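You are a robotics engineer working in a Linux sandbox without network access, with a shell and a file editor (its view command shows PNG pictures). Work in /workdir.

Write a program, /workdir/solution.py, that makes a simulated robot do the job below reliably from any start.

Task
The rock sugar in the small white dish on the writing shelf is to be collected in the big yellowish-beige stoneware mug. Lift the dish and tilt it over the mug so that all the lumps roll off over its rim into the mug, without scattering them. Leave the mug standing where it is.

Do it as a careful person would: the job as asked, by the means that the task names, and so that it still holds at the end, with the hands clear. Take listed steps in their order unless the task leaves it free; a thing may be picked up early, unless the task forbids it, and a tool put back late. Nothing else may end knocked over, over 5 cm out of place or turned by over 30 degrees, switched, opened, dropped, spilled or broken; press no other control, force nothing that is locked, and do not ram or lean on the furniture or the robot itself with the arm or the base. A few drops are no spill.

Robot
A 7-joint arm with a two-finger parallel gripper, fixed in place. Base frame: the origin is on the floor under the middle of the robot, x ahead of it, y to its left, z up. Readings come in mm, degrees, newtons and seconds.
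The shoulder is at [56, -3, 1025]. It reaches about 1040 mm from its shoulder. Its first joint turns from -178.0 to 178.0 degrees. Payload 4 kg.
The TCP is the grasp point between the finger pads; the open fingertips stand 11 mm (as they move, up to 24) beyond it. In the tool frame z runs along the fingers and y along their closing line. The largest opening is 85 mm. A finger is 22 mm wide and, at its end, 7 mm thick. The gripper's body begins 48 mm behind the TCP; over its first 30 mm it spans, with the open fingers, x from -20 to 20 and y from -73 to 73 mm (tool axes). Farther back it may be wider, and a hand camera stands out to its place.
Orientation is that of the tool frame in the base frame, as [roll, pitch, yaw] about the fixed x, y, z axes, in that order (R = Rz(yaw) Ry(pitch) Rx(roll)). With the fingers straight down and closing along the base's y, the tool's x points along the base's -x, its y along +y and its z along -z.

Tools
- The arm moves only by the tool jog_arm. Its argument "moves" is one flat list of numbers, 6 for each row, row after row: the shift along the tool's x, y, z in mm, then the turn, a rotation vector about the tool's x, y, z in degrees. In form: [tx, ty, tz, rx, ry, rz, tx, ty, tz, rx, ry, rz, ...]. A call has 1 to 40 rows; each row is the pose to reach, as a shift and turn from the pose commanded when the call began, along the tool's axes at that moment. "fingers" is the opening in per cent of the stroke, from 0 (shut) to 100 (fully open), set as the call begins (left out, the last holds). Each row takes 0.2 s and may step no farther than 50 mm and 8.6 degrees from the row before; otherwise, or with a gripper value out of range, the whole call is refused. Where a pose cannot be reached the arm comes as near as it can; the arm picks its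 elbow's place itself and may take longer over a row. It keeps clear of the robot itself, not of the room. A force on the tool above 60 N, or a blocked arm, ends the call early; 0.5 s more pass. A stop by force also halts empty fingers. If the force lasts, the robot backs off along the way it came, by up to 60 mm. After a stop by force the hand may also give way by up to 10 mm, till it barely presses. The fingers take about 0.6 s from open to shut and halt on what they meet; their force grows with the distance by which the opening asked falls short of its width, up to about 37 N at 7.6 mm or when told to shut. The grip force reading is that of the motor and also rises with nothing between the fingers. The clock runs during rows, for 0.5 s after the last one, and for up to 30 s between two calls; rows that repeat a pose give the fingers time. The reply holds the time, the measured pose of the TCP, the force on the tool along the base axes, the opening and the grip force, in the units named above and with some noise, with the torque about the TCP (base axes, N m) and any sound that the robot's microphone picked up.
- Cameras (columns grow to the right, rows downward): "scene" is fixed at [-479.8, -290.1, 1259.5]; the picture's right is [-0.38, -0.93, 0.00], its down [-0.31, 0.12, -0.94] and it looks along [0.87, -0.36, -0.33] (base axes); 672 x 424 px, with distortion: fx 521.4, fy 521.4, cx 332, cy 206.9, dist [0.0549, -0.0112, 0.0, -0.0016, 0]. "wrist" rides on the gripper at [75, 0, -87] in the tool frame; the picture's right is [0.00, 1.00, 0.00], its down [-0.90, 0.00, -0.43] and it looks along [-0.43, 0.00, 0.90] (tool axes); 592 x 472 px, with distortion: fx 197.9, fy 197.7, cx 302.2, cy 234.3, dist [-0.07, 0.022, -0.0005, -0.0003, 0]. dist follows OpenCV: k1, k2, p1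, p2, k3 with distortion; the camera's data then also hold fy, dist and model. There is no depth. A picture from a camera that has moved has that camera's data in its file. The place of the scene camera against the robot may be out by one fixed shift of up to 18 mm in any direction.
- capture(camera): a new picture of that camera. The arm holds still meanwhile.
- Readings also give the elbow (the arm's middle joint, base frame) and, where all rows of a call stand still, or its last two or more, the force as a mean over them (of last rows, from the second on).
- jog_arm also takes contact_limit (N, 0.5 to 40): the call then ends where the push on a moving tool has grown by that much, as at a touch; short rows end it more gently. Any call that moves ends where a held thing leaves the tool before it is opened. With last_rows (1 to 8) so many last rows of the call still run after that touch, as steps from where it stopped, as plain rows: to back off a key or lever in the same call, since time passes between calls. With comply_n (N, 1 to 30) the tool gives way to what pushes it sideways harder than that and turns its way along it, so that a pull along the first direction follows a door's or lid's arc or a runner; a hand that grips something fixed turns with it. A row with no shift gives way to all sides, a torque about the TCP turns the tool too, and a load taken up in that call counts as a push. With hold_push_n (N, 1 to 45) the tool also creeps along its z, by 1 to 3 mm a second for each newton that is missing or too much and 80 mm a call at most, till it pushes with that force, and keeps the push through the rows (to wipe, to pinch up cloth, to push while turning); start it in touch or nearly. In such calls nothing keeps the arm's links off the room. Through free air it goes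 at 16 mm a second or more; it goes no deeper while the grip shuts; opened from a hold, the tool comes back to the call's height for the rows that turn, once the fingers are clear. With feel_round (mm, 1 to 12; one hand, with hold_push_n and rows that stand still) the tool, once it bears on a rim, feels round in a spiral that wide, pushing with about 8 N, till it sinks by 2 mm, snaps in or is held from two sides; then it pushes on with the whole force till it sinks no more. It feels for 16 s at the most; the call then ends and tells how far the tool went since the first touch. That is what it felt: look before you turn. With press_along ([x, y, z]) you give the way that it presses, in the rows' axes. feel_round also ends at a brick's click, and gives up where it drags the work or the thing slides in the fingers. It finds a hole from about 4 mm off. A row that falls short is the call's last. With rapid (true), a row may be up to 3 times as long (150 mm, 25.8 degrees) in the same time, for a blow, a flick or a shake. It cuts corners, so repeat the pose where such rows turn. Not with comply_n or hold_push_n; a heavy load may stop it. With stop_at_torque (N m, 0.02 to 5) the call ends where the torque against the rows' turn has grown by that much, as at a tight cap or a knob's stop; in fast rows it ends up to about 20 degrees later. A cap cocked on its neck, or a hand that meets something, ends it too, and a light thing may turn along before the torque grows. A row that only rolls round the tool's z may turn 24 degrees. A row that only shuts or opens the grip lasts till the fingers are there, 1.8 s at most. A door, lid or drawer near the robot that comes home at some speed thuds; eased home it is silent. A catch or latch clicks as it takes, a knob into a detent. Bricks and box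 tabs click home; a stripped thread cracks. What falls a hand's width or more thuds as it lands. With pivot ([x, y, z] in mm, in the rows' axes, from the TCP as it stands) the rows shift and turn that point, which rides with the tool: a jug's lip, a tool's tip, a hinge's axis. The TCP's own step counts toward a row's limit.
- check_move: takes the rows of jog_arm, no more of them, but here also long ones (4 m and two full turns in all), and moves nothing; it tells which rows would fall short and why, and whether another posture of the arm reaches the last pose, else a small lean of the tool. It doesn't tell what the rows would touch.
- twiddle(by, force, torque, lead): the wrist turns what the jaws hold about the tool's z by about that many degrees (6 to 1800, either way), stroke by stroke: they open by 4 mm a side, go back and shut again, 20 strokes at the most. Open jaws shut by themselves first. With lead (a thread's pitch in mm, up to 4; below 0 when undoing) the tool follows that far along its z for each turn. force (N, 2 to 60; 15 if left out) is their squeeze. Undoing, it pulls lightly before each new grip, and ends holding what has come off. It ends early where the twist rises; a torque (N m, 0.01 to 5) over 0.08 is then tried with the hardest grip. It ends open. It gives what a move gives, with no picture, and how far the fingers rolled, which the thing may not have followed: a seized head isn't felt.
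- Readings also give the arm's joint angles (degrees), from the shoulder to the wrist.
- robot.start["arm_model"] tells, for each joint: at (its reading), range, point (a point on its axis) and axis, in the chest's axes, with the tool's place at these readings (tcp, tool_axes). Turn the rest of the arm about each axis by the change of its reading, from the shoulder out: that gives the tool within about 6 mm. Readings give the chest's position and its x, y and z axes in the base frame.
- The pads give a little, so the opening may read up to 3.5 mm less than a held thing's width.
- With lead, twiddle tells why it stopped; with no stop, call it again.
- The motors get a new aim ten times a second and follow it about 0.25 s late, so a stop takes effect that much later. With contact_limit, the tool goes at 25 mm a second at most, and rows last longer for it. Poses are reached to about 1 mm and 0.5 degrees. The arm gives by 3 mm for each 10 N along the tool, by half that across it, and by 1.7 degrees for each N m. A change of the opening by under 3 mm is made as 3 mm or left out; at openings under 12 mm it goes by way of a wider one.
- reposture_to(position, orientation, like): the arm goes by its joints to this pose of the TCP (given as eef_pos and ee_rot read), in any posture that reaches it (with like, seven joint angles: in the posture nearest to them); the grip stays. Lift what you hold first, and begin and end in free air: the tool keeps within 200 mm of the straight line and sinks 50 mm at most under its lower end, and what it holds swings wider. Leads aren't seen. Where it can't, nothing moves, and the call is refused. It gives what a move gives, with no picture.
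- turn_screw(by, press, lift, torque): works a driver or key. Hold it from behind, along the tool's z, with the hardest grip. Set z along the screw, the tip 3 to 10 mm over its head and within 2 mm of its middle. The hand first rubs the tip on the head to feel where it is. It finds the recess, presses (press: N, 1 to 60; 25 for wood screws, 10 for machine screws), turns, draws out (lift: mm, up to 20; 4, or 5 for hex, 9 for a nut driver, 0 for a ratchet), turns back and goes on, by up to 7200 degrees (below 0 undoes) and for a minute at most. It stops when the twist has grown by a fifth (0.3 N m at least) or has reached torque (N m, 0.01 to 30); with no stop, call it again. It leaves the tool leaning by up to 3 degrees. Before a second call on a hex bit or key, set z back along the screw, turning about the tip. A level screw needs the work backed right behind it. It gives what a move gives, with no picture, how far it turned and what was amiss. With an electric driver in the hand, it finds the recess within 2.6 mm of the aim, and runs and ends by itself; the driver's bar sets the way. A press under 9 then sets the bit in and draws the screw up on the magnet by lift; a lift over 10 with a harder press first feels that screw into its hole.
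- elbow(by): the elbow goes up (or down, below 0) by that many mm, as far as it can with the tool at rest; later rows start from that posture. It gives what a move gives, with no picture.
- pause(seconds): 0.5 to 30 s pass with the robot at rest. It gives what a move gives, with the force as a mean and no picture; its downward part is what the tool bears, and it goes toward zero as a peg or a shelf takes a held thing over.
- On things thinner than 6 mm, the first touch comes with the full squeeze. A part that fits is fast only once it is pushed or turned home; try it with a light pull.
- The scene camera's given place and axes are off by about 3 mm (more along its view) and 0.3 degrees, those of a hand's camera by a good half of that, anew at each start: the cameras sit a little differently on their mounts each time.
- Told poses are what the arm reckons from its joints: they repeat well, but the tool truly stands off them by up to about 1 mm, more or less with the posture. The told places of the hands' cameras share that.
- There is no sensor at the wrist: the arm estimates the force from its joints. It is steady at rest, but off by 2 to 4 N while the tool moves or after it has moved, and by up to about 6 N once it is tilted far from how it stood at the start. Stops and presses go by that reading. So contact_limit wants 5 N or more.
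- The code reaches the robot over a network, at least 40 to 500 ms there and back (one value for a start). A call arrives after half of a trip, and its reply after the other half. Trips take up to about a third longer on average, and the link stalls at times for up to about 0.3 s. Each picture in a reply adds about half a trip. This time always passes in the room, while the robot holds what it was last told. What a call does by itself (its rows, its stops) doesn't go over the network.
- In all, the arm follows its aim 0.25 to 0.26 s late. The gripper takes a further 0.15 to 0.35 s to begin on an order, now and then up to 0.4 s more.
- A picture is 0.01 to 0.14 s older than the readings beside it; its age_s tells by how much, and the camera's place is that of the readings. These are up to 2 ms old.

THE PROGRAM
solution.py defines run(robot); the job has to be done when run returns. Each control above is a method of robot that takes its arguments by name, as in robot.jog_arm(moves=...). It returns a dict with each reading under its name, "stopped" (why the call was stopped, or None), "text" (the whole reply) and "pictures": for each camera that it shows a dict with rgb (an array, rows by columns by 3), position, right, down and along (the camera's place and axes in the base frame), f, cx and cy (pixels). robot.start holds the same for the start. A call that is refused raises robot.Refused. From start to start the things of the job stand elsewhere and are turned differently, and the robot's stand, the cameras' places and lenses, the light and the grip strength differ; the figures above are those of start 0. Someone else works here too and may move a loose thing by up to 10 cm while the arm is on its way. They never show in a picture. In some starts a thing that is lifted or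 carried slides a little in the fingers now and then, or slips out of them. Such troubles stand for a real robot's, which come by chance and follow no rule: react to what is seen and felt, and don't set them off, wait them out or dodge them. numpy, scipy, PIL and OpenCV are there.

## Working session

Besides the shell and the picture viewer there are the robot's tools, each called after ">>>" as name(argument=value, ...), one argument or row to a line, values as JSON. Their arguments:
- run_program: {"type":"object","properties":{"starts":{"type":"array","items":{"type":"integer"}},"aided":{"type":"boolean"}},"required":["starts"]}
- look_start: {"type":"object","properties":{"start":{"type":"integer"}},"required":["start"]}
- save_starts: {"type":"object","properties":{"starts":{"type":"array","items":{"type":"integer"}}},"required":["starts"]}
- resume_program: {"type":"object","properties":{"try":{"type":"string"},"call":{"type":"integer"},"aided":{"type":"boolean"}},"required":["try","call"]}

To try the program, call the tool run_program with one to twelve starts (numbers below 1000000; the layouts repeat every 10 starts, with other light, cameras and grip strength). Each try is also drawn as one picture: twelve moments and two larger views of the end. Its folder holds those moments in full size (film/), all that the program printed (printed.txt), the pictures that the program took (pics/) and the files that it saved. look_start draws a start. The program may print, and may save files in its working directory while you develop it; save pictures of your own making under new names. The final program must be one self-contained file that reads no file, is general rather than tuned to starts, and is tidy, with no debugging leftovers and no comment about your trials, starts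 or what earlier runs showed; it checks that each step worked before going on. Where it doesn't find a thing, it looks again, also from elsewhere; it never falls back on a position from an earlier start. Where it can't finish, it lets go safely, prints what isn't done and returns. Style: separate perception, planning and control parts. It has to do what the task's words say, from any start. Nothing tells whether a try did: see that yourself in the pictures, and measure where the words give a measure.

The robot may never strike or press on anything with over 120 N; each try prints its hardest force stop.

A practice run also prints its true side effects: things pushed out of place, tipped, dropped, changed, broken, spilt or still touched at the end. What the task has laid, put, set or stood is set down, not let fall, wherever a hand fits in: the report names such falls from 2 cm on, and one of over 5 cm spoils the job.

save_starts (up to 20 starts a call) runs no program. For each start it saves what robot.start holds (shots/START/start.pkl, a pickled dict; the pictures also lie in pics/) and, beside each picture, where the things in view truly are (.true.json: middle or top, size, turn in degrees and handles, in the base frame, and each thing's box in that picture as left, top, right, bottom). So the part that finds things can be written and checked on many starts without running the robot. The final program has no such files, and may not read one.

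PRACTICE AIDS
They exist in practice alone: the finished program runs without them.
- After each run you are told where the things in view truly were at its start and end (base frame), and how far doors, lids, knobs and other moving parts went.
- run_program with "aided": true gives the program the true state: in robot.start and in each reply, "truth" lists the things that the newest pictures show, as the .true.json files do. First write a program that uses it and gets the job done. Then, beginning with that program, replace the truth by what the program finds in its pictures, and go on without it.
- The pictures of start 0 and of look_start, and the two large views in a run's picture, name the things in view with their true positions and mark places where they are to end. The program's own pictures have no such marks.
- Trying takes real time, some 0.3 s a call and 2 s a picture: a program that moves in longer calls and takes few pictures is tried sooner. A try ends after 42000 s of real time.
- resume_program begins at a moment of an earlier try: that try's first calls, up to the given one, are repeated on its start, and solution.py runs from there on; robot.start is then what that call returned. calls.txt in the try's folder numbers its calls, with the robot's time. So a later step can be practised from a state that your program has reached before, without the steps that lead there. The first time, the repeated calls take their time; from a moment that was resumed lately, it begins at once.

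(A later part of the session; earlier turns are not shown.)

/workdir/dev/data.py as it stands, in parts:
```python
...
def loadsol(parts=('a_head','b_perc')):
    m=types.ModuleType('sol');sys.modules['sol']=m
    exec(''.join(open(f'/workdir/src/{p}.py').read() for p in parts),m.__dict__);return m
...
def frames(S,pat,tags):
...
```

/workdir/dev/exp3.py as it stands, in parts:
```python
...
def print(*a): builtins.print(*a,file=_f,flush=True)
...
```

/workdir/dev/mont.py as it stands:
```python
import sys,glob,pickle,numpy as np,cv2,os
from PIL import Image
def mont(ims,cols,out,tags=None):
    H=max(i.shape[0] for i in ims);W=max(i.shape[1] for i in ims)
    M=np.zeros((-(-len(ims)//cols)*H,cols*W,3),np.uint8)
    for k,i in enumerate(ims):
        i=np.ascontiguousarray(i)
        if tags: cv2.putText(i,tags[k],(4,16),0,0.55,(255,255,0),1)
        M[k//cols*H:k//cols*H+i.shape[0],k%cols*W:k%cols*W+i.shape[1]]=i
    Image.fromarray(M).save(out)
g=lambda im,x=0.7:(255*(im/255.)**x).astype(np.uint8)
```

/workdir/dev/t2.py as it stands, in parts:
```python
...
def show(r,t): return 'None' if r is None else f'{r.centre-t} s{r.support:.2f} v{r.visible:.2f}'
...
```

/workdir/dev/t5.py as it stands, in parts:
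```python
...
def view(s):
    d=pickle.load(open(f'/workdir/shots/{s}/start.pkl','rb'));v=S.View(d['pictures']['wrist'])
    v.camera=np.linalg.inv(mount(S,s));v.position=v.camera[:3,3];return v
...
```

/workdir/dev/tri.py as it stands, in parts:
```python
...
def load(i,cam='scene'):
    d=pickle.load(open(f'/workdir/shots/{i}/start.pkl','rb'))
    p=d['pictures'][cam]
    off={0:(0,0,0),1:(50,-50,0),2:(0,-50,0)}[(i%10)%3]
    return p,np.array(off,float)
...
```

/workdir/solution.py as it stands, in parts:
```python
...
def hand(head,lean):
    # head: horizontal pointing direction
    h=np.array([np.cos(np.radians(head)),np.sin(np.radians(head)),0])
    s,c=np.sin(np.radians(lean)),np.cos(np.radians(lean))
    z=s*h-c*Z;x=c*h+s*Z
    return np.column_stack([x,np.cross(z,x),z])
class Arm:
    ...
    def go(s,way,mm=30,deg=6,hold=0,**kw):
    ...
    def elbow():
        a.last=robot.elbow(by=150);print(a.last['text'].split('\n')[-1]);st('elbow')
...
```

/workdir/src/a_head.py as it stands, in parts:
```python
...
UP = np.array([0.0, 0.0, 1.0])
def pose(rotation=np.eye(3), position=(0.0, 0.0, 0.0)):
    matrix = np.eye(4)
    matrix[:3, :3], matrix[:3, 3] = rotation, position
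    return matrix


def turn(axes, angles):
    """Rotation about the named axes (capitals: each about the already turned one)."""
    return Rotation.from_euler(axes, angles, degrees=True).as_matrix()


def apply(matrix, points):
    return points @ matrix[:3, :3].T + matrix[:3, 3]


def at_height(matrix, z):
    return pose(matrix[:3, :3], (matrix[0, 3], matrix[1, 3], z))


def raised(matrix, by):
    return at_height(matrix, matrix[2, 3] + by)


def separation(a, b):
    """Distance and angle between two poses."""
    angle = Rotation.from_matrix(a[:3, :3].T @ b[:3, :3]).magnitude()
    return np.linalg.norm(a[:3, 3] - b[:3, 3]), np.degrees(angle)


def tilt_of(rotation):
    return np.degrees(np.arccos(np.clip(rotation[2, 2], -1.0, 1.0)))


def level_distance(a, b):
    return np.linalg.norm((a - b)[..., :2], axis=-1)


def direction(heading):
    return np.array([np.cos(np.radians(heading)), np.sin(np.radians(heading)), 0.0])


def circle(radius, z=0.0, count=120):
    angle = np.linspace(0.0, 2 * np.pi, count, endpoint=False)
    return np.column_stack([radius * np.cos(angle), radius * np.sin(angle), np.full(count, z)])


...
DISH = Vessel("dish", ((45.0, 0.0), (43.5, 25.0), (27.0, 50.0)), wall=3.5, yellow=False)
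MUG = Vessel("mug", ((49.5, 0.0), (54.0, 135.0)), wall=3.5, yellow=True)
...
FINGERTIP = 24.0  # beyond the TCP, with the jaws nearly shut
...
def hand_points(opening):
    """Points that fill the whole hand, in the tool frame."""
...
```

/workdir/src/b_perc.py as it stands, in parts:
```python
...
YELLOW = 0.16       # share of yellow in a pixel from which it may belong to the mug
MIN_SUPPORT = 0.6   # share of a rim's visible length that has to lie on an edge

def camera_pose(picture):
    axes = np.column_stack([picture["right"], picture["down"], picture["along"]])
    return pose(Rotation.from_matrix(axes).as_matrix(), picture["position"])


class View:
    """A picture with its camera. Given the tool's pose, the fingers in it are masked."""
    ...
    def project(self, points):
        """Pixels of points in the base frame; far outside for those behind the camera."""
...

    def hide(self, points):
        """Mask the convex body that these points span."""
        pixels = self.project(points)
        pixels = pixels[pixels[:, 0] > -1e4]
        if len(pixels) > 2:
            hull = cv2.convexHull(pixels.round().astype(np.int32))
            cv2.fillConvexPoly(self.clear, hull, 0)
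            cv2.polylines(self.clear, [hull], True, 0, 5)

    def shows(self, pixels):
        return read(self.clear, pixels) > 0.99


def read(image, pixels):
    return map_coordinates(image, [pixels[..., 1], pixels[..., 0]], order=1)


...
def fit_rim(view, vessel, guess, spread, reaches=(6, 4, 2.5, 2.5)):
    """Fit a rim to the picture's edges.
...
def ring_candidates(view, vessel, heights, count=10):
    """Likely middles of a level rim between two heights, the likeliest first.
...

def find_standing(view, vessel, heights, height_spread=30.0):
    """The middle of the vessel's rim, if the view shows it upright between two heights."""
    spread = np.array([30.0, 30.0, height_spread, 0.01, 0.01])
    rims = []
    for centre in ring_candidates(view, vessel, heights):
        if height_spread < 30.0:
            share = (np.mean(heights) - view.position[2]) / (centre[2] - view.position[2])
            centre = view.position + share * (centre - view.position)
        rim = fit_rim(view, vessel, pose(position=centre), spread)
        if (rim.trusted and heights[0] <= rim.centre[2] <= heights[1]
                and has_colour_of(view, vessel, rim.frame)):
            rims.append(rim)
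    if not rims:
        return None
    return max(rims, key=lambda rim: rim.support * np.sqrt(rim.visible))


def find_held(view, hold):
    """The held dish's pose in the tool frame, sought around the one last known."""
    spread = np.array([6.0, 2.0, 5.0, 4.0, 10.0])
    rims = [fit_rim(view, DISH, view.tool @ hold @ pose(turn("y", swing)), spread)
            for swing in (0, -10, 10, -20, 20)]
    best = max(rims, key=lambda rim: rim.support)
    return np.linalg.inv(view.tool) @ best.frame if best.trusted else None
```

View /workdir/dev/v/a.png

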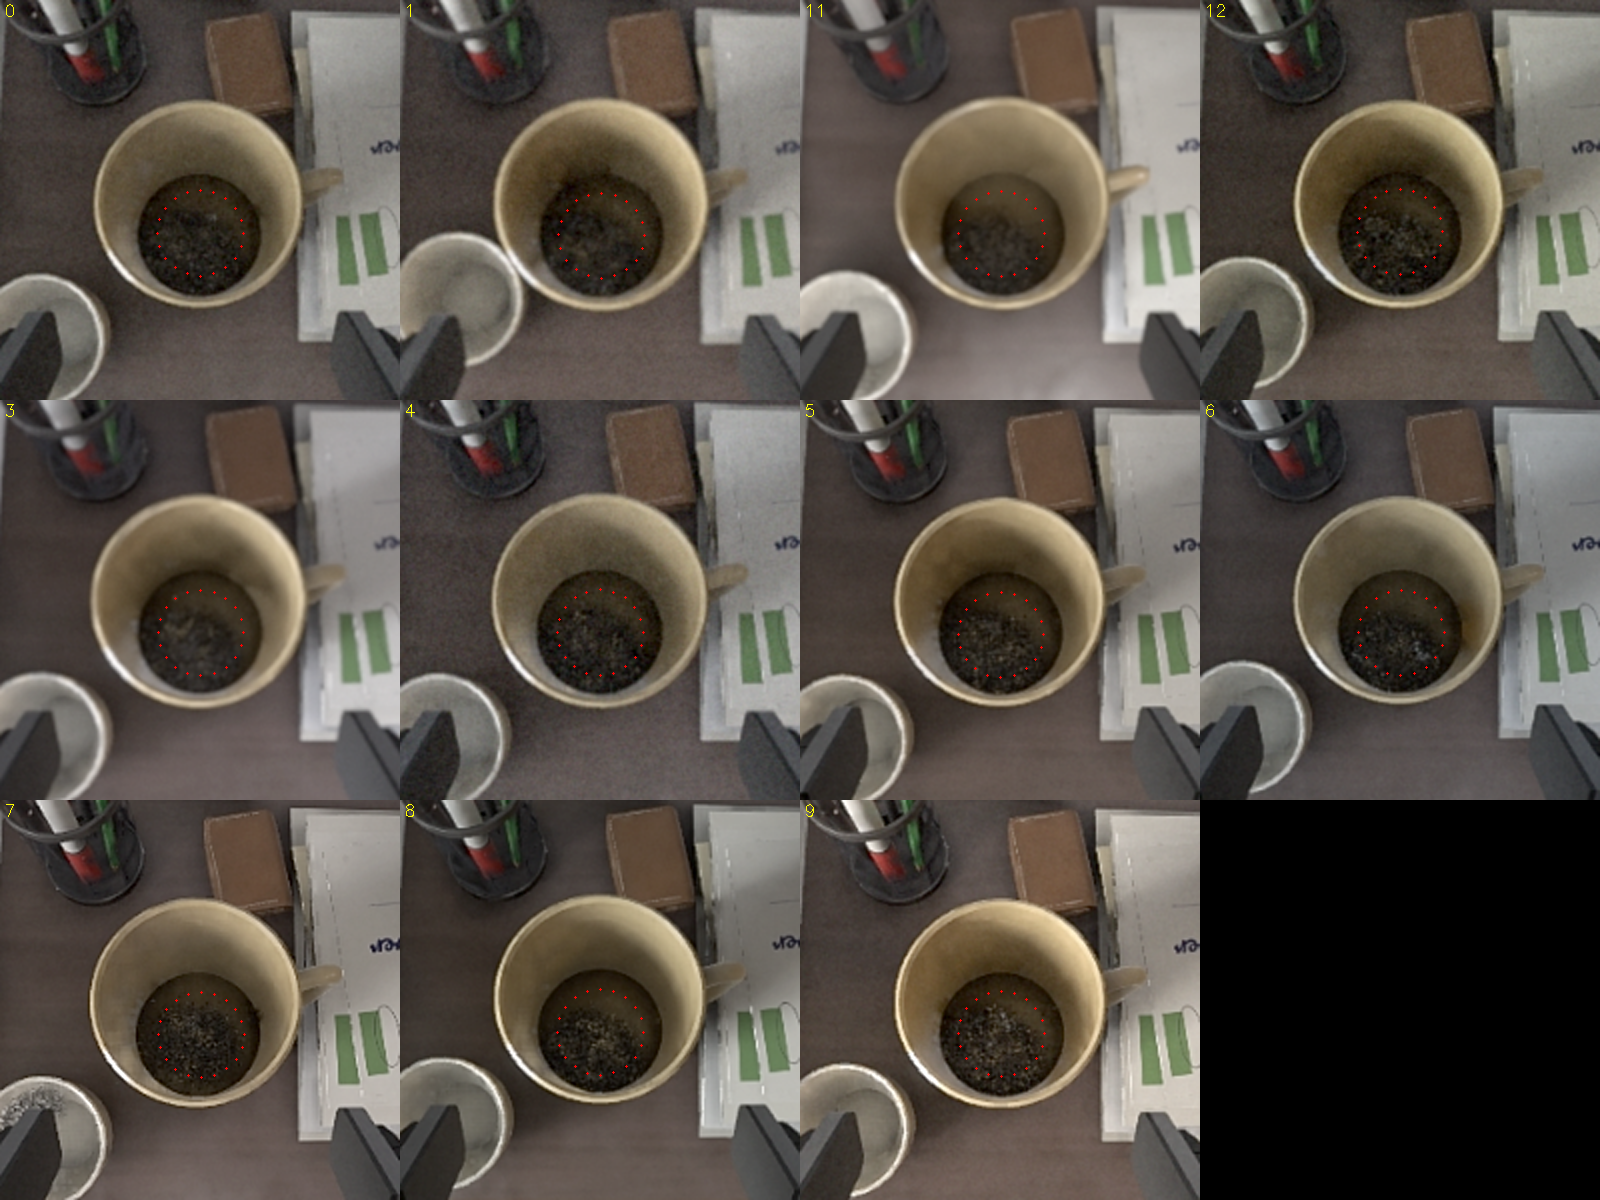

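```bash
cd /workdir && python - <<'E'
s=open('src/b_perc.py').read()
s=s[:s.index('def find_held')]
s+='''def find_held(view, nominal):
    """The held dish's pose in the tool frame. The pads only let it slide and swing."""
    spread = np.array([2.0, 0.25, 2.0, 0.2, 6.0])
    rims = [fit_rim(view, DISH, view.tool @ nominal @ pose(turn("y", swing)), spread)
            for swing in (0, -10, 10, -20, 20)]
    best = max(rims, key=lambda rim: rim.support)
    return np.linalg.inv(view.tool) @ best.frame if best.trusted else None


def find_again(view, vessel, centre):
    """The middle of a standing vessel's rim, if it is still about where it was."""
    rim = fit_rim(view, vessel, pose(position=centre), np.array([5.0, 5.0, 2.0, 0.01, 0.01]))
    return rim.centre if rim.trusted else None


def sugar_share(view, frame, radius):
    """Share of a disc that shows the grain of the lumps."""
    disc = view.covered(apply(frame, circle(radius))) & (cv2.erode(view.clear, np.ones((5, 5))) > 0)
    grain = cv2.cornerMinEigenVal(np.log(view.grey + 20), 5) > GRAIN
    return grain[disc].sum() / max(disc.sum(), 1)


def clutter_map(view, dish, mug):
    """1 for the pixels that show something other than the bare shelf or the two vessels."""
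    vessels = view.covered(DISH.outline * 1.1 + dish) | view.covered(MUG.outline * 1.1 + mug)
    around = view.project(circle(1.5 * DISH.radius, -DISH.height) + dish)
    shelf = np.percentile(read(view.grey, around[view.shows(around)]), 35)
    unlike = np.abs(np.log((view.grey + 10) / (shelf + 10))) > 0.5
    return np.where(view.clear > 0, unlike & ~vessels, 0.5).astype(np.float32)


'''
s=s.replace('''    def hide(self, points):
        """Mask the convex body that these points span."""
        pixels = self.project(points)
        pixels = pixels[pixels[:, 0] > -1e4]
        if len(pixels) > 2:
            hull = cv2.convexHull(pixels.round().astype(np.int32))
            cv2.fillConvexPoly(self.clear, hull, 0)
            cv2.polylines(self.clear, [hull], True, 0, 5)
''','''    def covered(self, points):
        """Mask of the convex body that these points span."""
        mask = np.zeros(self.grey.shape, np.uint8)
        pixels = self.project(points)
        pixels = pixels[pixels[:, 0] > -1e4]
        if len(pixels) > 2:
            cv2.fillConvexPoly(mask, cv2.convexHull(pixels.round().astype(np.int32)), 1)
        return mask

    def hide(self, points):
        self.clear[cv2.dilate(self.covered(points), np.ones((5, 5))) > 0] = 0
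''')
s=s.replace('''    disc = view.covered(apply(frame, circle(radius))) & (cv2.erode(view.clear, np.ones((5, 5))) > 0)
''','''    disc = view.covered(apply(frame, circle(radius))) * cv2.erode(view.clear, np.ones((5, 5))) > 0
''')
s=s.replace("unlike & ~vessels","unlike & (vessels == 0)")
s=s.replace('''MIN_SUPPORT = 0.6 ''','''GRAIN = 0.0036      # corner strength from which a pixel counts as part of a lump
MIN_SUPPORT = 0.6 ''')
s=s.replace('''def find_standing(view, vessel, heights, height_spread=30.0):
    """The middle of the vessel's rim, if the view shows it upright between two heights."""
    spread = np.array([30.0, 30.0, height_spread, 0.01, 0.01])
    rims = []
    for centre in ring_candidates(view, vessel, heights):
        if height_spread < 30.0:
            share = (np.mean(heights) - view.position[2]) / (centre[2] - view.position[2])
            centre = view.position + share * (centre - view.position)
        rim = fit_rim(view, vessel, pose(position=centre), spread)
''','''def find_standing(view, vessel, heights):
    """The middle of the vessel's rim, if the view shows it upright between two heights."""
    spread = np.array([30.0, 30.0, 30.0, 0.01, 0.01])
    rims = []
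    for centre in ring_candidates(view, vessel, heights):
        rim = fit_rim(view, vessel, pose(position=centre), spread)
''').replace("np.sqrt(rim.visible))\n","np.sqrt(rim.visible)).centre\n")
open('src/b_perc.py','w').write(s)
E
cat > src/c_plan.py <<'E'
# ------------------------------------------------------------------ planning

PINCH_DEPTH = 21.0    # of the fingertips under the dish's rim
PINCH_OPENING = 27.0  # of the jaws on their way over the wall
GAP = 12.0            # between the mug and what passes over it
BRINK = 60.0          # tilt at which the sugar still stays in the dish
LIP_ANGLE = 135.0     # round the rim, from the fingers to where the sugar leaves
LIP_SET_BACK = 13.0   # of the lip from the mug's middle, as the lumps fly forward

OPEN_HAND = hand_points(PINCH_OPENING)
SHUT_HAND = hand_points(DISH.wall)


def hand_axes(heading, lean, roll=0.0):
    """The fingers lean from straight down toward a heading, the camera on their far side."""
    return turn("ZYZ", (heading, 180.0 - lean, 180.0 + roll))


def hand_angles(axes):
    """Heading, lean and roll, as `hand_axes` takes them."""
    heading, pitch, roll = Rotation.from_matrix(axes).as_euler("ZYZ", degrees=True)
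    return heading, 180.0 - pitch, roll % 360.0 - 180.0


def look_pose(target, heading, back, z):
    """A pose from which the hand camera has the target ahead of the fingers."""
    return at_height(pose(hand_axes(heading, 25.0), target - back * direction(heading)), z)


def clearance(points, mug):
    """Least distance of the points from the mug."""
    beside = level_distance(points, mug) - MUG.profile[-1][0]
    return np.min(np.hypot(np.maximum(beside, 0.0), np.maximum(points[:, 2] - mug[2], 0.0)))


@dataclass(frozen=True)
class Pinch:
    """A grip on the dish's wall, to the right (side 1) or left (-1) of its middle."""
    heading: float
    lean: float
    side: int

    def pose_at(self, dish):
        axes = hand_axes(self.heading, self.lean)
        wall = self.side * (DISH.radius - DISH.wall) * axes[:, 1]
        tips = dish + wall + 2.0 * direction(self.heading) - PINCH_DEPTH * UP
        return pose(axes, tips - FINGERTIP * axes[:, 2])

    @property
    def hold(self):
        """The dish in the tool frame. It dips as the pads bring its flared wall upright."""
        dipped = pose(turn("xz", (-2.8 * self.side, self.heading)), -3.0 * UP)
        return np.linalg.inv(self.pose_at(np.zeros(3))) @ dipped


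def plan_pinch(view, dish, mug, heading):
    """The pinch that keeps the hand best clear of the mug and of other things, or None."""
    clutter = clutter_map(view, dish, mug)
    costs = {}
    for swing, lean, side in itertools.product(range(-90, 91, 15), (20.0, 30.0), (1, -1)):
        pinch = Pinch(heading + swing, lean, side)
        points = apply(pinch.pose_at(dish), OPEN_HAND)
        room = clearance(points, mug)
        if room > 5.0:
            crowding = read(clutter, view.project(points[points[:, 2] < dish[2] + 40.0])).mean()
            costs[pinch] = (abs(swing) / 90 + (lean - 20.0) / 30 + 8 * crowding
                            + max(15.0 - room, 0.0) / 10)
    return min(costs, key=costs.get, default=None)


def over_mug(axes, hold, mug):
    """The tool pose with these axes that has the dish's lip over the mug, just clear of it."""
    dish = pose(axes) @ hold
    tilt = tilt_of(dish)
    forward = direction(np.degrees(np.arctan2(dish[1, 2], dish[0, 2])))
    behind = (DISH.radius * np.cos(np.radians(tilt)) + LIP_SET_BACK) * min(tilt / BRINK, 1.0)
    tool = pose(axes, mug - behind * forward - dish[:3, 3])
    points = apply(tool, np.vstack([SHUT_HAND, apply(hold, DISH.outline)]))
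    beside = np.maximum(level_distance(points, mug) - MUG.radius - GAP, 0.0)
    return raised(tool, np.max(mug[2] + GAP - 1.5 * beside - points[:, 2]))


def plan_tipping(pinch, hold, mug, heading, tilts):
    """Tool poses that tilt the dish over the mug, the hand always pointing along a heading.

    Up to the brink the hand also rolls, till the lip faces the robot. From there on
    the dish only turns about its lip.
    """
    hinge = np.cross(UP, direction(pinch.side * (LIP_ANGLE - 90.0)))

    def lean_and_roll(tilt):
        dish = Rotation.from_rotvec(hinge * tilt, degrees=True).as_matrix()
        return np.array(hand_angles(dish @ hold[:3, :3].T)[1:])

    level, brink = np.array([pinch.lean, 0.0]), lean_and_roll(BRINK)
    angles = [lean_and_roll(tilt) if tilt > BRINK else level + (brink - level) * tilt / BRINK
              for tilt in tilts]
    return [over_mug(hand_axes(heading, *pair), hold, mug) for pair in angles]


def plan_set_down(home, hold, mug):
    """The tool pose that stands the dish in its place, or as near to it as the mug allows."""
    away = (home[:3, 3] - mug) * (1, 1, 0) / level_distance(home[:3, 3], mug)
    points = np.vstack([OPEN_HAND, apply(hold, DISH.outline)])
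    choices = itertools.product(range(0, 150, 5), (0, 10, -10, 20, -20))
    for shift, swing in sorted(choices, key=lambda choice: choice[0] + abs(choice[1]) / 2):
        dish = pose(turn("z", swing) @ home[:3, :3], home[:3, 3] + shift * away)
        tool = dish @ np.linalg.inv(hold)
        if clearance(apply(tool, points), mug) > 4.0:
            break
    return tool


def steps_along(start, targets, mm, degrees):
    """Poses through the targets, no more than `mm` and `degrees` apart."""
    steps = []
    for target in targets:
        distance, angle = separation(start, target)
        count = max(1, int(np.ceil(max(distance / mm, angle / degrees))))
        rotation = Rotation.from_matrix(start[:3, :3].T @ target[:3, :3]).as_rotvec()
        for share in np.arange(1, count + 1) / count:
            steps.append(pose(start[:3, :3] @ Rotation.from_rotvec(share * rotation).as_matrix(),
                              (1 - share) * start[:3, 3] + share * target[:3, 3]))
        start = target
    return steps


E
cd dev && cat > t10.py <<'E'
from data import *
from mont import *
S=loadsol(('a_head','b_perc','c_plan'))
np.set_printoptions(precision=1,suppress=True,linewidth=200)
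ims=[];tags=[]
for r,s,tag,v,T,p in frames(S,'005_*',('s1',)):
    d,m=T['dish'],T['mug'];h=np.degrees(np.arctan2(d[1],d[0]-60-40))
    P=S.plan_pinch(v,d,m,h);C=S.clutter_map(v,d,m)
    out=[]
    for side in(1,-1):
        for sw in(-45,0,45):
            pts=S.apply(S.Pinch(h+sw,20,side).pose_at(d),S.OPEN_HAND)
            out.append(f'{side},{sw}: {S.clearance(pts,m):.0f} {S.read(C,v.project(pts[pts[:,2]<d[2]+40])).mean():.2f}')
    print(r,P,round(h),out)
    im=g(p['rgb']);im[...,0]=np.maximum(im[...,0],C*255);im[...,1]*=(C<.9)
    pts=S.apply(P.pose_at(d),S.OPEN_HAND)
    for q in v.project(pts[pts[:,2]<d[2]+40]):cv2.circle(im,tuple(q.round().astype(int).tolist()),0,(0,255,0),-1)
    ims.append(im);tags.append(r)
mont(ims,3,'v/a.png',tags)
print(P.hold)
for sw in(0,-14,14):
  H=P.hold@S.pose(S.turn('y',sw));print('swing',sw)
  tl=[0,15,30,45,60,75,90,105,125,135]
  for t,X in zip(tl,S.plan_tipping(P,H,m,-90,tl)):
    D=X@H;rim=S.apply(D,S.circle(45));lip=rim[rim[:,2].argmin()]
    hp=S.apply(X,S.SHUT_HAND)
    print(t,round(S.tilt_of(D)),np.array(S.hand_angles(X[:3,:3])),'tcp',X[:3,3]-m,'lip',lip-m,'clear hand',round(S.clearance(hp,m)),'dish',round(S.clearance(S.apply(D,S.DISH.outline),m)),'lowest',hp[hp[:,2].argmin()])
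E
python t10.py
```

```text
005_start1 Pinch(heading=np.float64(-47.38067770656923), lean=20.0, side=-1) -77 ['1,-45: 29 0.00', '1,0: 11 0.14', '1,45: 0 0.00', '-1,-45: 57 0.38', '-1,0: 63 0.27', '-1,45: 45 0.00']
005_start10 Pinch(heading=np.float64(-80.8376529542783), lean=20.0, side=1) -81 ['1,-45: 31 0.00', '1,0: 15 0.00', '1,45: 0 0.00', '-1,-45: 53 0.41', '-1,0: 64 0.35', '-1,45: 48 0.04']
005_start6 Pinch(heading=np.float64(-80.8376529542783), lean=20.0, side=1) -81 ['1,-45: 31 0.00', '1,0: 15 0.00', '1,45: 0 0.00', '-1,-45: 53 0.41', '-1,0: 64 0.31', '-1,45: 48 0.03']
005_start7 Pinch(heading=np.float64(-92.38067770656923), lean=20.0, side=1) -77 ['1,-45: 29 0.00', '1,0: 11 0.00', '1,45: 0 0.00', '-1,-45: 57 0.42', '-1,0: 63 0.26', '-1,45: 45 0.01']
005_start8 Pinch(heading=np.float64(-111.5110561194953), lean=20.0, side=1) -82 ['1,-45: 31 0.01', '1,0: 16 0.16', '1,45: 0 0.06', '-1,-45: 53 0.40', '-1,0: 64 0.33', '-1,45: 48 0.08']
005_start9 Pinch(heading=np.float64(-80.8376529542783), lean=20.0, side=1) -81 ['1,-45: 31 0.01', '1,0: 15 0.00', '1,45: 0 0.00', '-1,-45: 53 0.41', '-1,0: 64 0.33', '-1,45: 48 0.06']
[[  0.9  -0.    0.3   4.3]
 [  0.   -1.   -0.  -41.5]
 [  0.3   0.   -0.9   6.4]
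 [  0.    0.    0.    1. ]]
swing 0
0 3 [-90.  20.   0.] tcp [-44.2   6.2  67.8] lip [42.2  0.  61.1] clear hand 42 dish 12 lowest [  44.3 -691.3  896.5]
15 16 [-90.   26.3 -31. ] tcp [-49.6 -22.6  81.1] lip [22.4 16.8 55. ] clear hand 53 dish 12 lowest [  43.4 -719.8  908.2]
30 31 [-90.   32.5 -61.9] tcp [-40.1 -46.7  92.7] lip [ 7.5  8.9 45.4] clear hand 66 dish 12 lowest [  45.1 -747.6  920.1]
45 46 [-90.   38.8 -92.9] tcp [-18.1 -58.6  97.1] lip [-1.5 -2.5 33.5] clear hand 73 dish 12 lowest [  82.7 -765.1  927. ]
60 60 [ -90.    45.  -123.9] tcp [  9.1 -55.4  92.8] lip [ -3.8 -12.4  23.2] clear hand 66 dish 12 lowest [ 103.1 -761.9  920.7]
75 75 [ -90.    59.5 -129. ] tcp [ 16.8 -36.1  93.8] lip [ -3.2 -12.6  17. ] clear hand 69 dish 12 lowest [ 109.5 -749.   924.2]
90 90 [ -90.    74.1 -132.7] tcp [ 22.2 -15.7  90.9] lip [ -2.8 -12.7  12. ] clear hand 50 dish 12 lowest [ 168.4 -620.5  897.9]
105 105 [ -90.    88.7 -136. ] tcp [26.6  4.4 87.5] lip [ -2.7 -12.7  12. ] clear hand 34 dish 12 lowest [ 142.2 -543.2  852.1]
125 125 [ -90.   108.3 -140.3] tcp [32.  27.9 75.2] lip [ -2.9 -12.7  12. ] clear hand 17 dish 12 lowest [ 116.2 -398.1  770.1]
135 135 [ -90.   118.  -142.8] tcp [34.9 37.3 81.2] lip [ -3.1 -12.6  27.2] clear hand 17 dish 27 lowest [ 116.2 -419.5  732.4]
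swing -14
0 14 [-90.  20.   0.] tcp [-44.1  -7.   71.7] lip [ 6.2 29.5 56. ] clear hand 45 dish 12 lowest [  44.5 -704.5  900.3]
15 26 [-90.   28.5 -33.1] tcp [-42.2 -36.   83.5] lip [ 3.6 17.4 49.4] clear hand 55 dish 12 lowest [  50.2 -734.2  910.5]
30 38 [-90.   37.  -66.3] tcp [-26.3 -55.1  95. ] lip [ 0.4  5.2 40.7] clear hand 69 dish 12 lowest [  57.8 -758.4  922.8]
45 49 [-90.   45.4 -99.4] tcp [ -1.8 -59.2  99.2] lip [-0.8 -5.4 30.9] clear hand 76 dish 12 lowest [  97.8 -767.9  929.2]
60 60 [ -90.    53.9 -132.6] tcp [ 23.1 -50.   93. ] lip [ -0.7 -13.   23.2] clear hand 68 dish 12 lowest [ 114.9 -760.4  922. ]
75 75 [ -90.    68.9 -133.4] tcp [ 24.3 -30.6  93.7] lip [ -0.6 -13.   17. ] clear hand 59 dish 12 lowest [ 169.7 -631.2  908.9]
90 90 [ -90.    83.9 -134.1] tcp [ 25.2 -10.1  90.3] lip [ -0.5 -13.   12. ] clear hand 36 dish 12 lowest [ 143.9 -550.7  868.9]
105 105 [ -90.    98.9 -134.7] tcp [26.1 10.  86.6] lip [ -0.5 -13.   12. ] clear hand 20 dish 12 lowest [ 143.8 -516.3  820.2]
125 125 [ -90.   118.8 -135.6] tcp [27.3 33.9 96.1] lip [ -0.6 -13.   34.2] clear hand 13 dish 34 lowest [ 116.9 -426.3  743.3]
135 135 [ -90.   128.8 -136.2] tcp [ 28.   43.7 104.9] lip [ -0.7 -13.   52.3] clear hand 13 dish 52 lowest [ 116.9 -456.1  713.7]
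swing 14
0 14 [-90.  20.   0.] tcp [-44.1  19.4  71.7] lip [  6.2 -29.5  56. ] clear hand 45 dish 12 lowest [  44.5 -678.   900.3]
15 18 [-90.   24.6 -27.6] tcp [-55.1  -6.8  80.2] lip [25.  -6.5 53.8] clear hand 52 dish 12 lowest [  38.8 -703.4  907.4]
30 31 [-90.   29.2 -55.3] tcp [-52.3 -32.8  89.8] lip [11.6  3.5 45.7] clear hand 63 dish 12 lowest [  34.5 -731.6  916.9]
45 46 [-90.   33.8 -82.9] tcp [-35.9 -51.2  94.2] lip [-2.4 -0.6 34.1] clear hand 70 dish 12 lowest [  44.7 -754.9  923.1]
60 60 [ -90.    38.3 -110.6] tcp [-10.2 -56.5  92.2] lip [ -7.6 -10.5  23.2] clear hand 66 dish 12 lowest [  87.  -760.8  920.3]
75 75 [ -90.    51.1 -121.8] tcp [  6.7 -40.4  93.7] lip [ -6.1 -11.5  17. ] clear hand 68 dish 12 lowest [ 101.3 -749.8  922.7]
90 90 [ -90.    64.7 -129.5] tcp [ 17.9 -21.   91.2] lip [ -5.2 -11.9  12. ] clear hand 63 dish 12 lowest [  81.9 -628.9  916. ]
105 105 [ -90.    78.5 -135.5] tcp [26.1 -1.4 88.2] lip [ -4.8 -12.1  12. ] clear hand 48 dish 12 lowest [ 142.4 -535.4  881.3]
125 125 [ -90.    97.2 -142.9] tcp [35.2 21.8 76.3] lip [ -4.8 -12.1  12. ] clear hand 28 dish 12 lowest [ 139.3 -501.2  812.2]
135 135 [ -90.   106.4 -146.7] tcp [39.4 31.  67.3] lip [ -4.9 -12.   12. ] clear hand 20 dish 12 lowest [ 116.3 -389.7  772.1]
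```

View /workdir/dev/v/a.png

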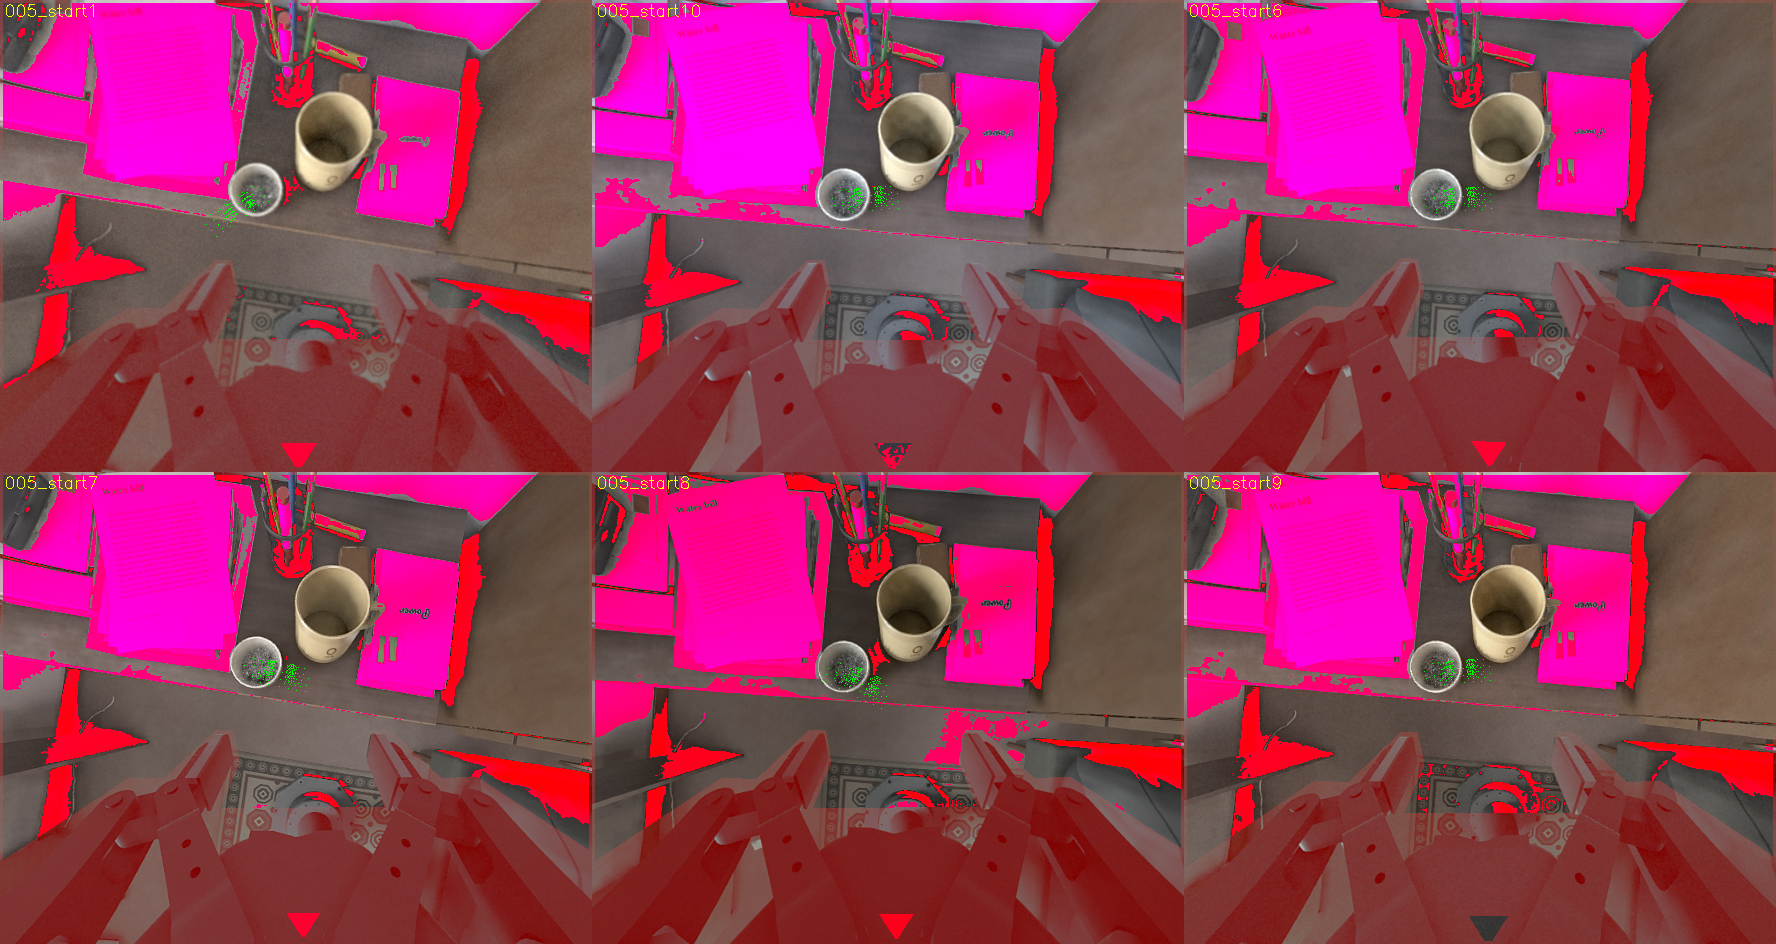

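```bash
cd /workdir && python - <<'E'
s=open('src/b_perc.py').read()
s=s.replace('''    unlike = np.abs(np.log((view.grey + 10) / (shelf + 10))) > 0.5
''','''    brightness = (view.grey + 10) / (shelf + 10)
    unlike = (brightness > 1.65) | (brightness < 0.4)
''')
open('src/b_perc.py','w').write(s)
s=open('src/c_plan.py').read()
s=s.replace('''    beside = np.maximum(level_distance(points, mug) - MUG.radius - GAP, 0.0)
    return raised(tool, np.max(mug[2] + GAP - 1.5 * beside - points[:, 2]))
''','''    may_sink = np.clip(1.5 * (level_distance(points, mug) - MUG.radius - GAP), 0.0, MUG.height)
    return raised(tool, np.max(mug[2] + GAP - may_sink - points[:, 2]))
''')
open('src/c_plan.py','w').write(s)
E
cat > src/d_ctrl.py <<'E'
# ------------------------------------------------------------------- control

MAX_ROWS = 40
STROKE = 85.0
TOUCH = 7.0  # N
WALL_WIDTHS = (3.0, 10.0)  # what the jaws read with the dish's wall between them


class Arm:
    """Moves the tool through poses in the base frame and takes pictures."""

    def __init__(self, robot):
        self.robot = robot
        self.reading = robot.start
        self.mount = np.linalg.inv(camera_pose(robot.start["pictures"]["wrist"])) @ self.tool
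        first_joint = np.asarray(robot.start["arm_model"]["point"][0], float)
        self.base = (robot.start["chest position"] + first_joint) * (1, 1, 0)

    @property
    def tool(self):
        return pose(turn("xyz", self.reading["ee_rot"]), self.reading["eef_pos"])

    @property
    def opening(self):
        return self.reading["grip_width"]

    @property
    def has_wall(self):
        return WALL_WIDTHS[0] < self.opening < WALL_WIDTHS[1]

    def heading_to(self, point):
        return np.degrees(np.arctan2(point[1] - self.base[1], point[0] - self.base[0]))

    def is_at(self, target):
        distance, angle = separation(self.tool, target)
        return distance < 6.0 and angle < 3.0

    def rows(self, poses):
        changes = np.linalg.inv(self.tool) @ np.array(poses)
        turns = Rotation.from_matrix(changes[:, :3, :3]).as_rotvec(degrees=True)
        return np.hstack([changes[:, :3, 3], turns]).ravel().tolist()

    def move(self, *targets, mm=30.0, degrees=6.0, **options):
        """Go through the targets. False if the arm was stopped or fell short."""
        steps = steps_along(self.tool, targets, mm, degrees)
        for first in range(0, len(steps), MAX_ROWS):
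            part = steps[first:first + MAX_ROWS]
            self.reading = self.robot.jog_arm(moves=self.rows(part), **options)
            if self.reading["stopped"] or not self.is_at(part[-1]):
                return False
        return True

    def rise_to(self, z):
        return self.tool[2, 3] >= z or self.move(at_height(self.tool, z), mm=20.0)

    def can_follow(self, poses):
        return "short" not in self.robot.check_move(moves=self.rows(poses))["text"]

    def reposture(self, target):
        angles = Rotation.from_matrix(target[:3, :3]).as_euler("xyz", degrees=True)
        self.reading = self.robot.reposture_to(position=target[:3, 3].tolist(),
                                               orientation=angles.tolist())
        return self.is_at(target)

    def lift_elbow(self):
        self.reading = self.robot.elbow(by=150)

    def set_opening(self, width):
        if abs(width - self.opening) > 2.0:
            self.reading = self.robot.jog_arm(moves=[0.0] * 18, fingers=100.0 * width / STROKE)

    def pause(self, seconds):
        self.reading = self.robot.pause(seconds=seconds)

    def look(self):
        picture = self.robot.capture(camera="wrist")["pictures"]["wrist"]
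        return View(picture, camera_pose(picture) @ self.mount, self.opening)


E
cat > src/e_job.py <<'E'
# ------------------------------------------------------------------- the job

ATTEMPTS = 6
TABLE_HEIGHTS = (550.0, 1000.0)  # between which the mug's rim is sought
MOVED = 10.0                     # shift from which a thing counts as moved
LAST_TILTS = (122.0, 130.0, 135.0)
EMPTY = 0.015                    # share of grain that a bare dish may show


class Setback(Exception):
    """A step did not work; the job may be taken up again."""


def require(condition, trouble):
    if not condition:
        raise Setback(trouble)


class Job:
    def __init__(self, robot):
        self.robot = robot
        self.arm = Arm(robot)
        self.mug = None    # middles of the rims, as last seen
        self.dish = None
        self.pinch = None
        self.hold = None   # the dish in the tool frame, while it is held
        self.home = None   # the dish in the base frame, before it was lifted
        self.poured = False

    @property
    def safe_height(self):
        """Of the TCP, for the fingers to pass over the mug."""
        return self.mug[2] + FINGERTIP + 2 * GAP

    def rim_heights(self, vessel):
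        level = self.mug[2] - MUG.height + vessel.height
        return level - 25.0, level + 25.0

    # Finding the vessels

    def first_heading(self):
        """Toward the mug if a picture of the start shows it, else toward the hand."""
        for picture in self.robot.start["pictures"].values():
            mug = find_standing(View(picture), MUG, TABLE_HEIGHTS)
            if mug is not None:
                return self.arm.heading_to(mug)
        return self.arm.heading_to(self.arm.tool[:3, 3])

    def search(self):
        """Swing the hand round at its height till it sees the mug."""
        arm, start = self.arm, self.arm.tool[:3, 3]
        reach = max(level_distance(start, arm.base), 400.0)
        first = self.first_heading()
        arm.set_opening(STROKE)
        for swing in (0, 30, 60, -30, -60):
            now = arm.heading_to(arm.tool[:3, 3])
            sweep = (first + swing - now + 180.0) % 360.0 - 180.0
            arc = now + np.linspace(0.0, sweep, 2 + int(abs(sweep) / 20))[1:]
            arm.move(*(look_pose(arm.base, heading, -reach, start[2]) for heading in arc))
            view = arm.look()
            self.mug = find_standing(view, MUG, TABLE_HEIGHTS)
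            if self.mug is not None:
                self.dish = find_standing(view, DISH, self.rim_heights(DISH))
                return
        raise Setback("the mug was not found")

    def survey(self):
        """Locate both vessels from close by. Returns the view that shows the dish."""
        if self.mug is None:
            self.search()
        middle = self.mug if self.dish is None else (self.mug + self.dish) / 2
        heading = self.arm.heading_to(middle)
        self.arm.rise_to(self.safe_height)
        self.arm.set_opening(STROKE)
        mug = dish = dish_view = None
        for swing, back, height in ((0, 130, 145), (0, 190, 200), (35, 130, 145),
                                    (-35, 130, 145), (0, 60, 170)):
            self.arm.move(look_pose(middle, heading + swing, back, self.mug[2] + height))
            view = self.arm.look()
            if mug is None:
                mug = find_standing(view, MUG, self.rim_heights(MUG))
            if dish is None:
                dish, dish_view = find_standing(view, DISH, self.rim_heights(DISH)), view
            if mug is not None and dish is not None:
                self.mug, self.dish = mug, dish
                return dish_view
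        raise Setback(f"the {'mug' if mug is None else 'dish'} was not found upright")

    def confirm(self, view, vessel, centre):
        """The vessel's place from a closer view; it has to be where it was."""
        found = find_again(view, vessel, centre)
        require(found is not None and level_distance(found, centre) < MOVED,
                f"the {vessel.name} is not where it was")
        return found

    # Handling the dish

    def carry(self, *targets, **speed):
        moved = self.arm.move(*targets, **speed)
        require(self.arm.has_wall, "the dish slipped out of the fingers")
        require(moved, "the arm did not get through with the dish")

    def watch_hold(self):
        """Look how the dish sits in the fingers now. Returns the view."""
        view = self.arm.look()
        hold = find_held(view, self.pinch.hold)
        if hold is not None:
            self.hold = hold
        require(self.arm.has_wall, "the dish slipped out of the fingers")
        return view

    def reach_for_dish(self):
        """Bring the open fingers down on either side of the dish's wall."""
        arm, view = self.arm, self.survey()
        self.pinch = plan_pinch(view, self.dish, self.mug, arm.heading_to(self.dish))
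        require(self.pinch is not None, "the mug leaves the hand no room at the dish")
        require(arm.move(at_height(self.pinch.pose_at(self.dish), self.safe_height)),
                "the dish is out of reach")
        arm.lift_elbow()
        arm.set_opening(PINCH_OPENING)
        view = arm.look()
        self.mug = self.confirm(view, MUG, self.mug)
        self.dish = self.confirm(view, DISH, self.dish)
        require(arm.move(raised(self.pinch.pose_at(self.dish), PINCH_DEPTH + 15.0),
                         mm=10.0, contact_limit=TOUCH), "something is in the way above the dish")
        self.dish = self.confirm(arm.look(), DISH, self.dish)
        target = self.pinch.pose_at(self.dish)
        require(arm.move(raised(target, PINCH_DEPTH + 10.0), target, target,
                         mm=4.0, contact_limit=TOUCH), "the fingers met something at the dish")

    def lift_dish(self, choosy):
        """Pinch the wall, try the hold just above the shelf, then lift over the mug's height."""
        arm = self.arm
        arm.set_opening(0.0)
        require(arm.has_wall, "the fingers missed the dish's wall")
        self.hold = self.pinch.hold
        self.watch_hold()
        self.home, first = arm.tool @ self.hold, self.hold
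        self.carry(raised(arm.tool, 10.0), mm=3.0)
        arm.pause(1.0)
        self.watch_hold()
        shift, swing = separation(first, self.hold)
        require(not choosy or (shift < 6.0 and swing < 10.0), "the dish slid in the fingers")
        self.carry(self.clear_of_mug(arm.tool), mm=15.0)

    def clear_of_mug(self, tool):
        """The pose raised till the held dish passes over the mug."""
        lowest = apply(tool @ self.hold, DISH.outline)[:, 2].min()
        return raised(tool, max(self.mug[2] + 2 * GAP - lowest, 0.0))

    def watch_mug(self):
        """Look past the held dish. Returns by how much the mug has moved."""
        view = self.watch_hold()
        view.hide(apply(view.tool @ self.hold, DISH.outline))
        mug = find_again(view, MUG, self.mug)
        if mug is None:
            mug = find_standing(view, MUG, self.rim_heights(MUG))
        require(mug is not None, "the mug is out of sight")
        shift = level_distance(mug, self.mug)
        self.mug = np.append(mug[:2], self.mug[2])
        return shift

    def tipping(self, heading, *tilts):
        return plan_tipping(self.pinch, self.hold, self.mug, heading, tilts)

    def go_over_mug(self, last_tilt):
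        """Hold the dish level over the mug. Returns a heading at which the arm can tip it."""
        for swing in (0, 15, -15, 30, -30):
            heading = self.arm.heading_to(self.mug) + swing
            path = self.tipping(heading, *np.linspace(0.0, last_tilt, MAX_ROWS))
            self.carry(self.clear_of_mug(path[0]), mm=20.0, degrees=4.0)
            self.arm.lift_elbow()
            if self.arm.can_follow(path):
                return heading
        raise Setback("the arm can't tilt the dish over the mug")

    def pour(self):
        """Tilt the dish over the mug, farther each time, till it is seen to be empty."""
        self.watch_mug()
        for last_tilt in LAST_TILTS:
            heading = self.go_over_mug(last_tilt)
            self.carry(*self.tipping(heading, *np.arange(0.0, BRINK + 1.0, 2.5)), degrees=7.0)
            tilt = BRINK
            if self.watch_mug() < MOVED:
                tilt = last_tilt
                self.carry(*self.tipping(heading, *np.arange(BRINK, tilt + 1.0, 2.0)), mm=10.0)
                self.arm.pause(1.5)
            self.carry(*self.tipping(heading, *np.linspace(tilt, 0.0, 36)), degrees=8.0)
            view = self.watch_hold()
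            if sugar_share(view, view.tool @ self.hold, 0.82 * DISH.radius) < EMPTY:
                self.poured = True
                return
        raise Setback("some sugar stays in the dish")

    def put_back(self):
        """Stand the held dish where it came from, upright however it has slid, and let go."""
        arm = self.arm

        def standing():
            return plan_set_down(self.home, self.hold, self.mug)

        if level_distance(arm.tool[:3, 3], standing()[:3, 3]) > 25.0:
            above = self.clear_of_mug(standing())
            self.carry(self.clear_of_mug(arm.tool))
            if not arm.move(above, mm=20.0, degrees=4.0):
                self.carry(raised(arm.tool, 100.0))
                require(arm.reposture(raised(above, 100.0)), "the arm can't get back")
            self.watch_mug()
        if arm.move(raised(standing(), 12.0), mm=10.0, contact_limit=TOUCH):
            self.watch_hold()
            arm.move(raised(standing(), 6.0), raised(standing(), -2.0), mm=1.5,
                     contact_limit=TOUCH)
        require(arm.tool[2, 3] < standing()[2, 3] + 8.0, "something is in the dish's place")
        self.dish = (arm.tool @ self.hold)[:3, 3]
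        self.let_go()

    def let_go(self):
        self.hold = None
        if self.arm.opening < PINCH_OPENING:
            self.arm.set_opening(PINCH_OPENING)
        if self.mug is not None:
            self.arm.rise_to(self.safe_height)

    def withdraw(self):
        """Leave the dish on the shelf and the hand empty above the vessels."""
        if self.hold is not None and self.arm.has_wall:
            self.put_back()
        else:
            self.let_go()

    def inspect(self):
        """Look into the mug, then check that both vessels stand in their places."""
        mug, dish = self.mug, self.dish
        self.arm.move(look_pose(mug, self.arm.heading_to(mug), 135.0, mug[2] + 90.0))
        floor = pose(position=mug - (MUG.height - 15.0) * UP)
        if sugar_share(self.arm.look(), floor, 0.7 * MUG.radius) < 2 * EMPTY:
            print("Not sure: no sugar can be made out in the mug.")
        self.survey()
        for vessel, before, now in ((MUG, mug, self.mug), (DISH, dish, self.dish)):
            if level_distance(before, now) > 3 * MOVED:
                print(f"Not as it should be: the {vessel.name} has moved.")

    def do(self):
        for attempt in range(ATTEMPTS):
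            try:
                self.reach_for_dish()
                self.lift_dish(choosy=attempt < ATTEMPTS / 2)
                self.pour()
            except Setback as setback:
                print(f"Setback: {setback}.")
            self.withdraw()
            if self.poured:
                self.inspect()
                return
        raise Setback("no attempt worked")


def run(robot):
    job = Job(robot)
    try:
        job.do()
        print("Done: the sugar is in the mug and the dish is back in its place.")
    except (Setback, robot.Refused) as trouble:
        left = "the dish may not be in its place" if job.poured else "the sugar is not poured"
        print(f"Not done: {left} ({trouble}).")
E
cat > dev/spy.py <<'E'


# ---- development wrapper
import pickle as _pk, time as _time
_log=open('log.txt','w')
def _L(*a): print(*a,file=_log,flush=True)
np.set_printoptions(precision=1,suppress=True,linewidth=200)
class Spy:
    def __init__(s,r): s.r=r;s.start=r.start;s.Refused=r.Refused;s.n=0
    def __getattr__(s,name):
        def f(**kw):
            import inspect
            where='/'.join(x.function for x in inspect.stack()[1:6][::-1] if x.function not in('do','run','_run','f','g','move','<module>'))
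            o=getattr(s.r,name)(**kw)
            k={a:(len(b)//6 if a=='moves' else b) for a,b in kw.items()}
            if name=='capture':
                s.n+=1;_pk.dump(dict(o),open(f'{s.n:02d}_{where.split("/")[-2]}_wrist.pkl','wb'));_L('pic',s.n,where)
            elif name=='check_move': _L('check',where,{a:b for a,b in o.items() if a!='truth'})
            else:
                _L(f"{o['time']:6.1f}",where,k,np.array(o['eef_pos']),'w',o['grip_width'],'F',np.array(o['ft_force']),np.round(o['joint angles']).astype(int),o['stopped'] or '',*[l for l in o['text'].split('\n') if not l.startswith(('time','eef_','ee_','ft_','moment','grip_w','finger_f','joint an','elbow:','chest','joints allow'))])
            for t in o.get('truth',[]):
                if name=='capture' and t['name'] in('sugar dish','stoneware mug'):_L('      truth',t['name'],t['centre'],t['yaw'],t['tilt'])
            return o
        return f
def _wrap(name,show):
    fn=globals()[name]
    def g(*a,**k):
        o=fn(*a,**k);_L('   ',name,show(a,o));return o
    globals()[name]=g
def _rel(a,o):
    if o is None:return None
    D=np.linalg.inv(a[1])@o;return D[:3,3],Rotation.from_matrix(D[:3,:3]).as_rotvec(degrees=True)
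_wrap('find_standing',lambda a,o:(a[1].name,o));_wrap('find_again',lambda a,o:(a[1].name,o))
_wrap('find_held',_rel);_wrap('sugar_share',lambda a,o:round(float(o),4));_wrap('plan_pinch',lambda a,o:(o,round(a[3])))
_run=run
def run(robot):
    _run(Spy(robot))
E
cat > build.sh <<'E'
#!/bin/bash
# usage: build.sh [extra dev files...]
cd /workdir; cat src/a_head.py src/b_perc.py src/c_plan.py src/d_ctrl.py src/e_job.py "$@" > solution.py; python -m py_compile solution.py && wc -l solution.py
E
chmod +x build.sh; ./build.sh dev/spy.py; python - <<'E'
import pickle
d=pickle.load(open('/workdir/shots/0/start.pkl','rb'));print(d.keys(),d['arm_model']['point'][0],d['chest position'],list(d['pictures']))
E
```

```text
879 solution.py
dict_keys(['stopped', 'text', 'time', 'eef_pos', 'ee_rot', 'ft_force', 'moment', 'grip_width', 'finger_force', 'joint angles', 'elbow', 'chest position', 'chest axes', 'pictures', 'arm_model']) [60.0, 0.0, -128.4] [-0.0, 0.0, 1024.9] ['scene', 'wrist']
```

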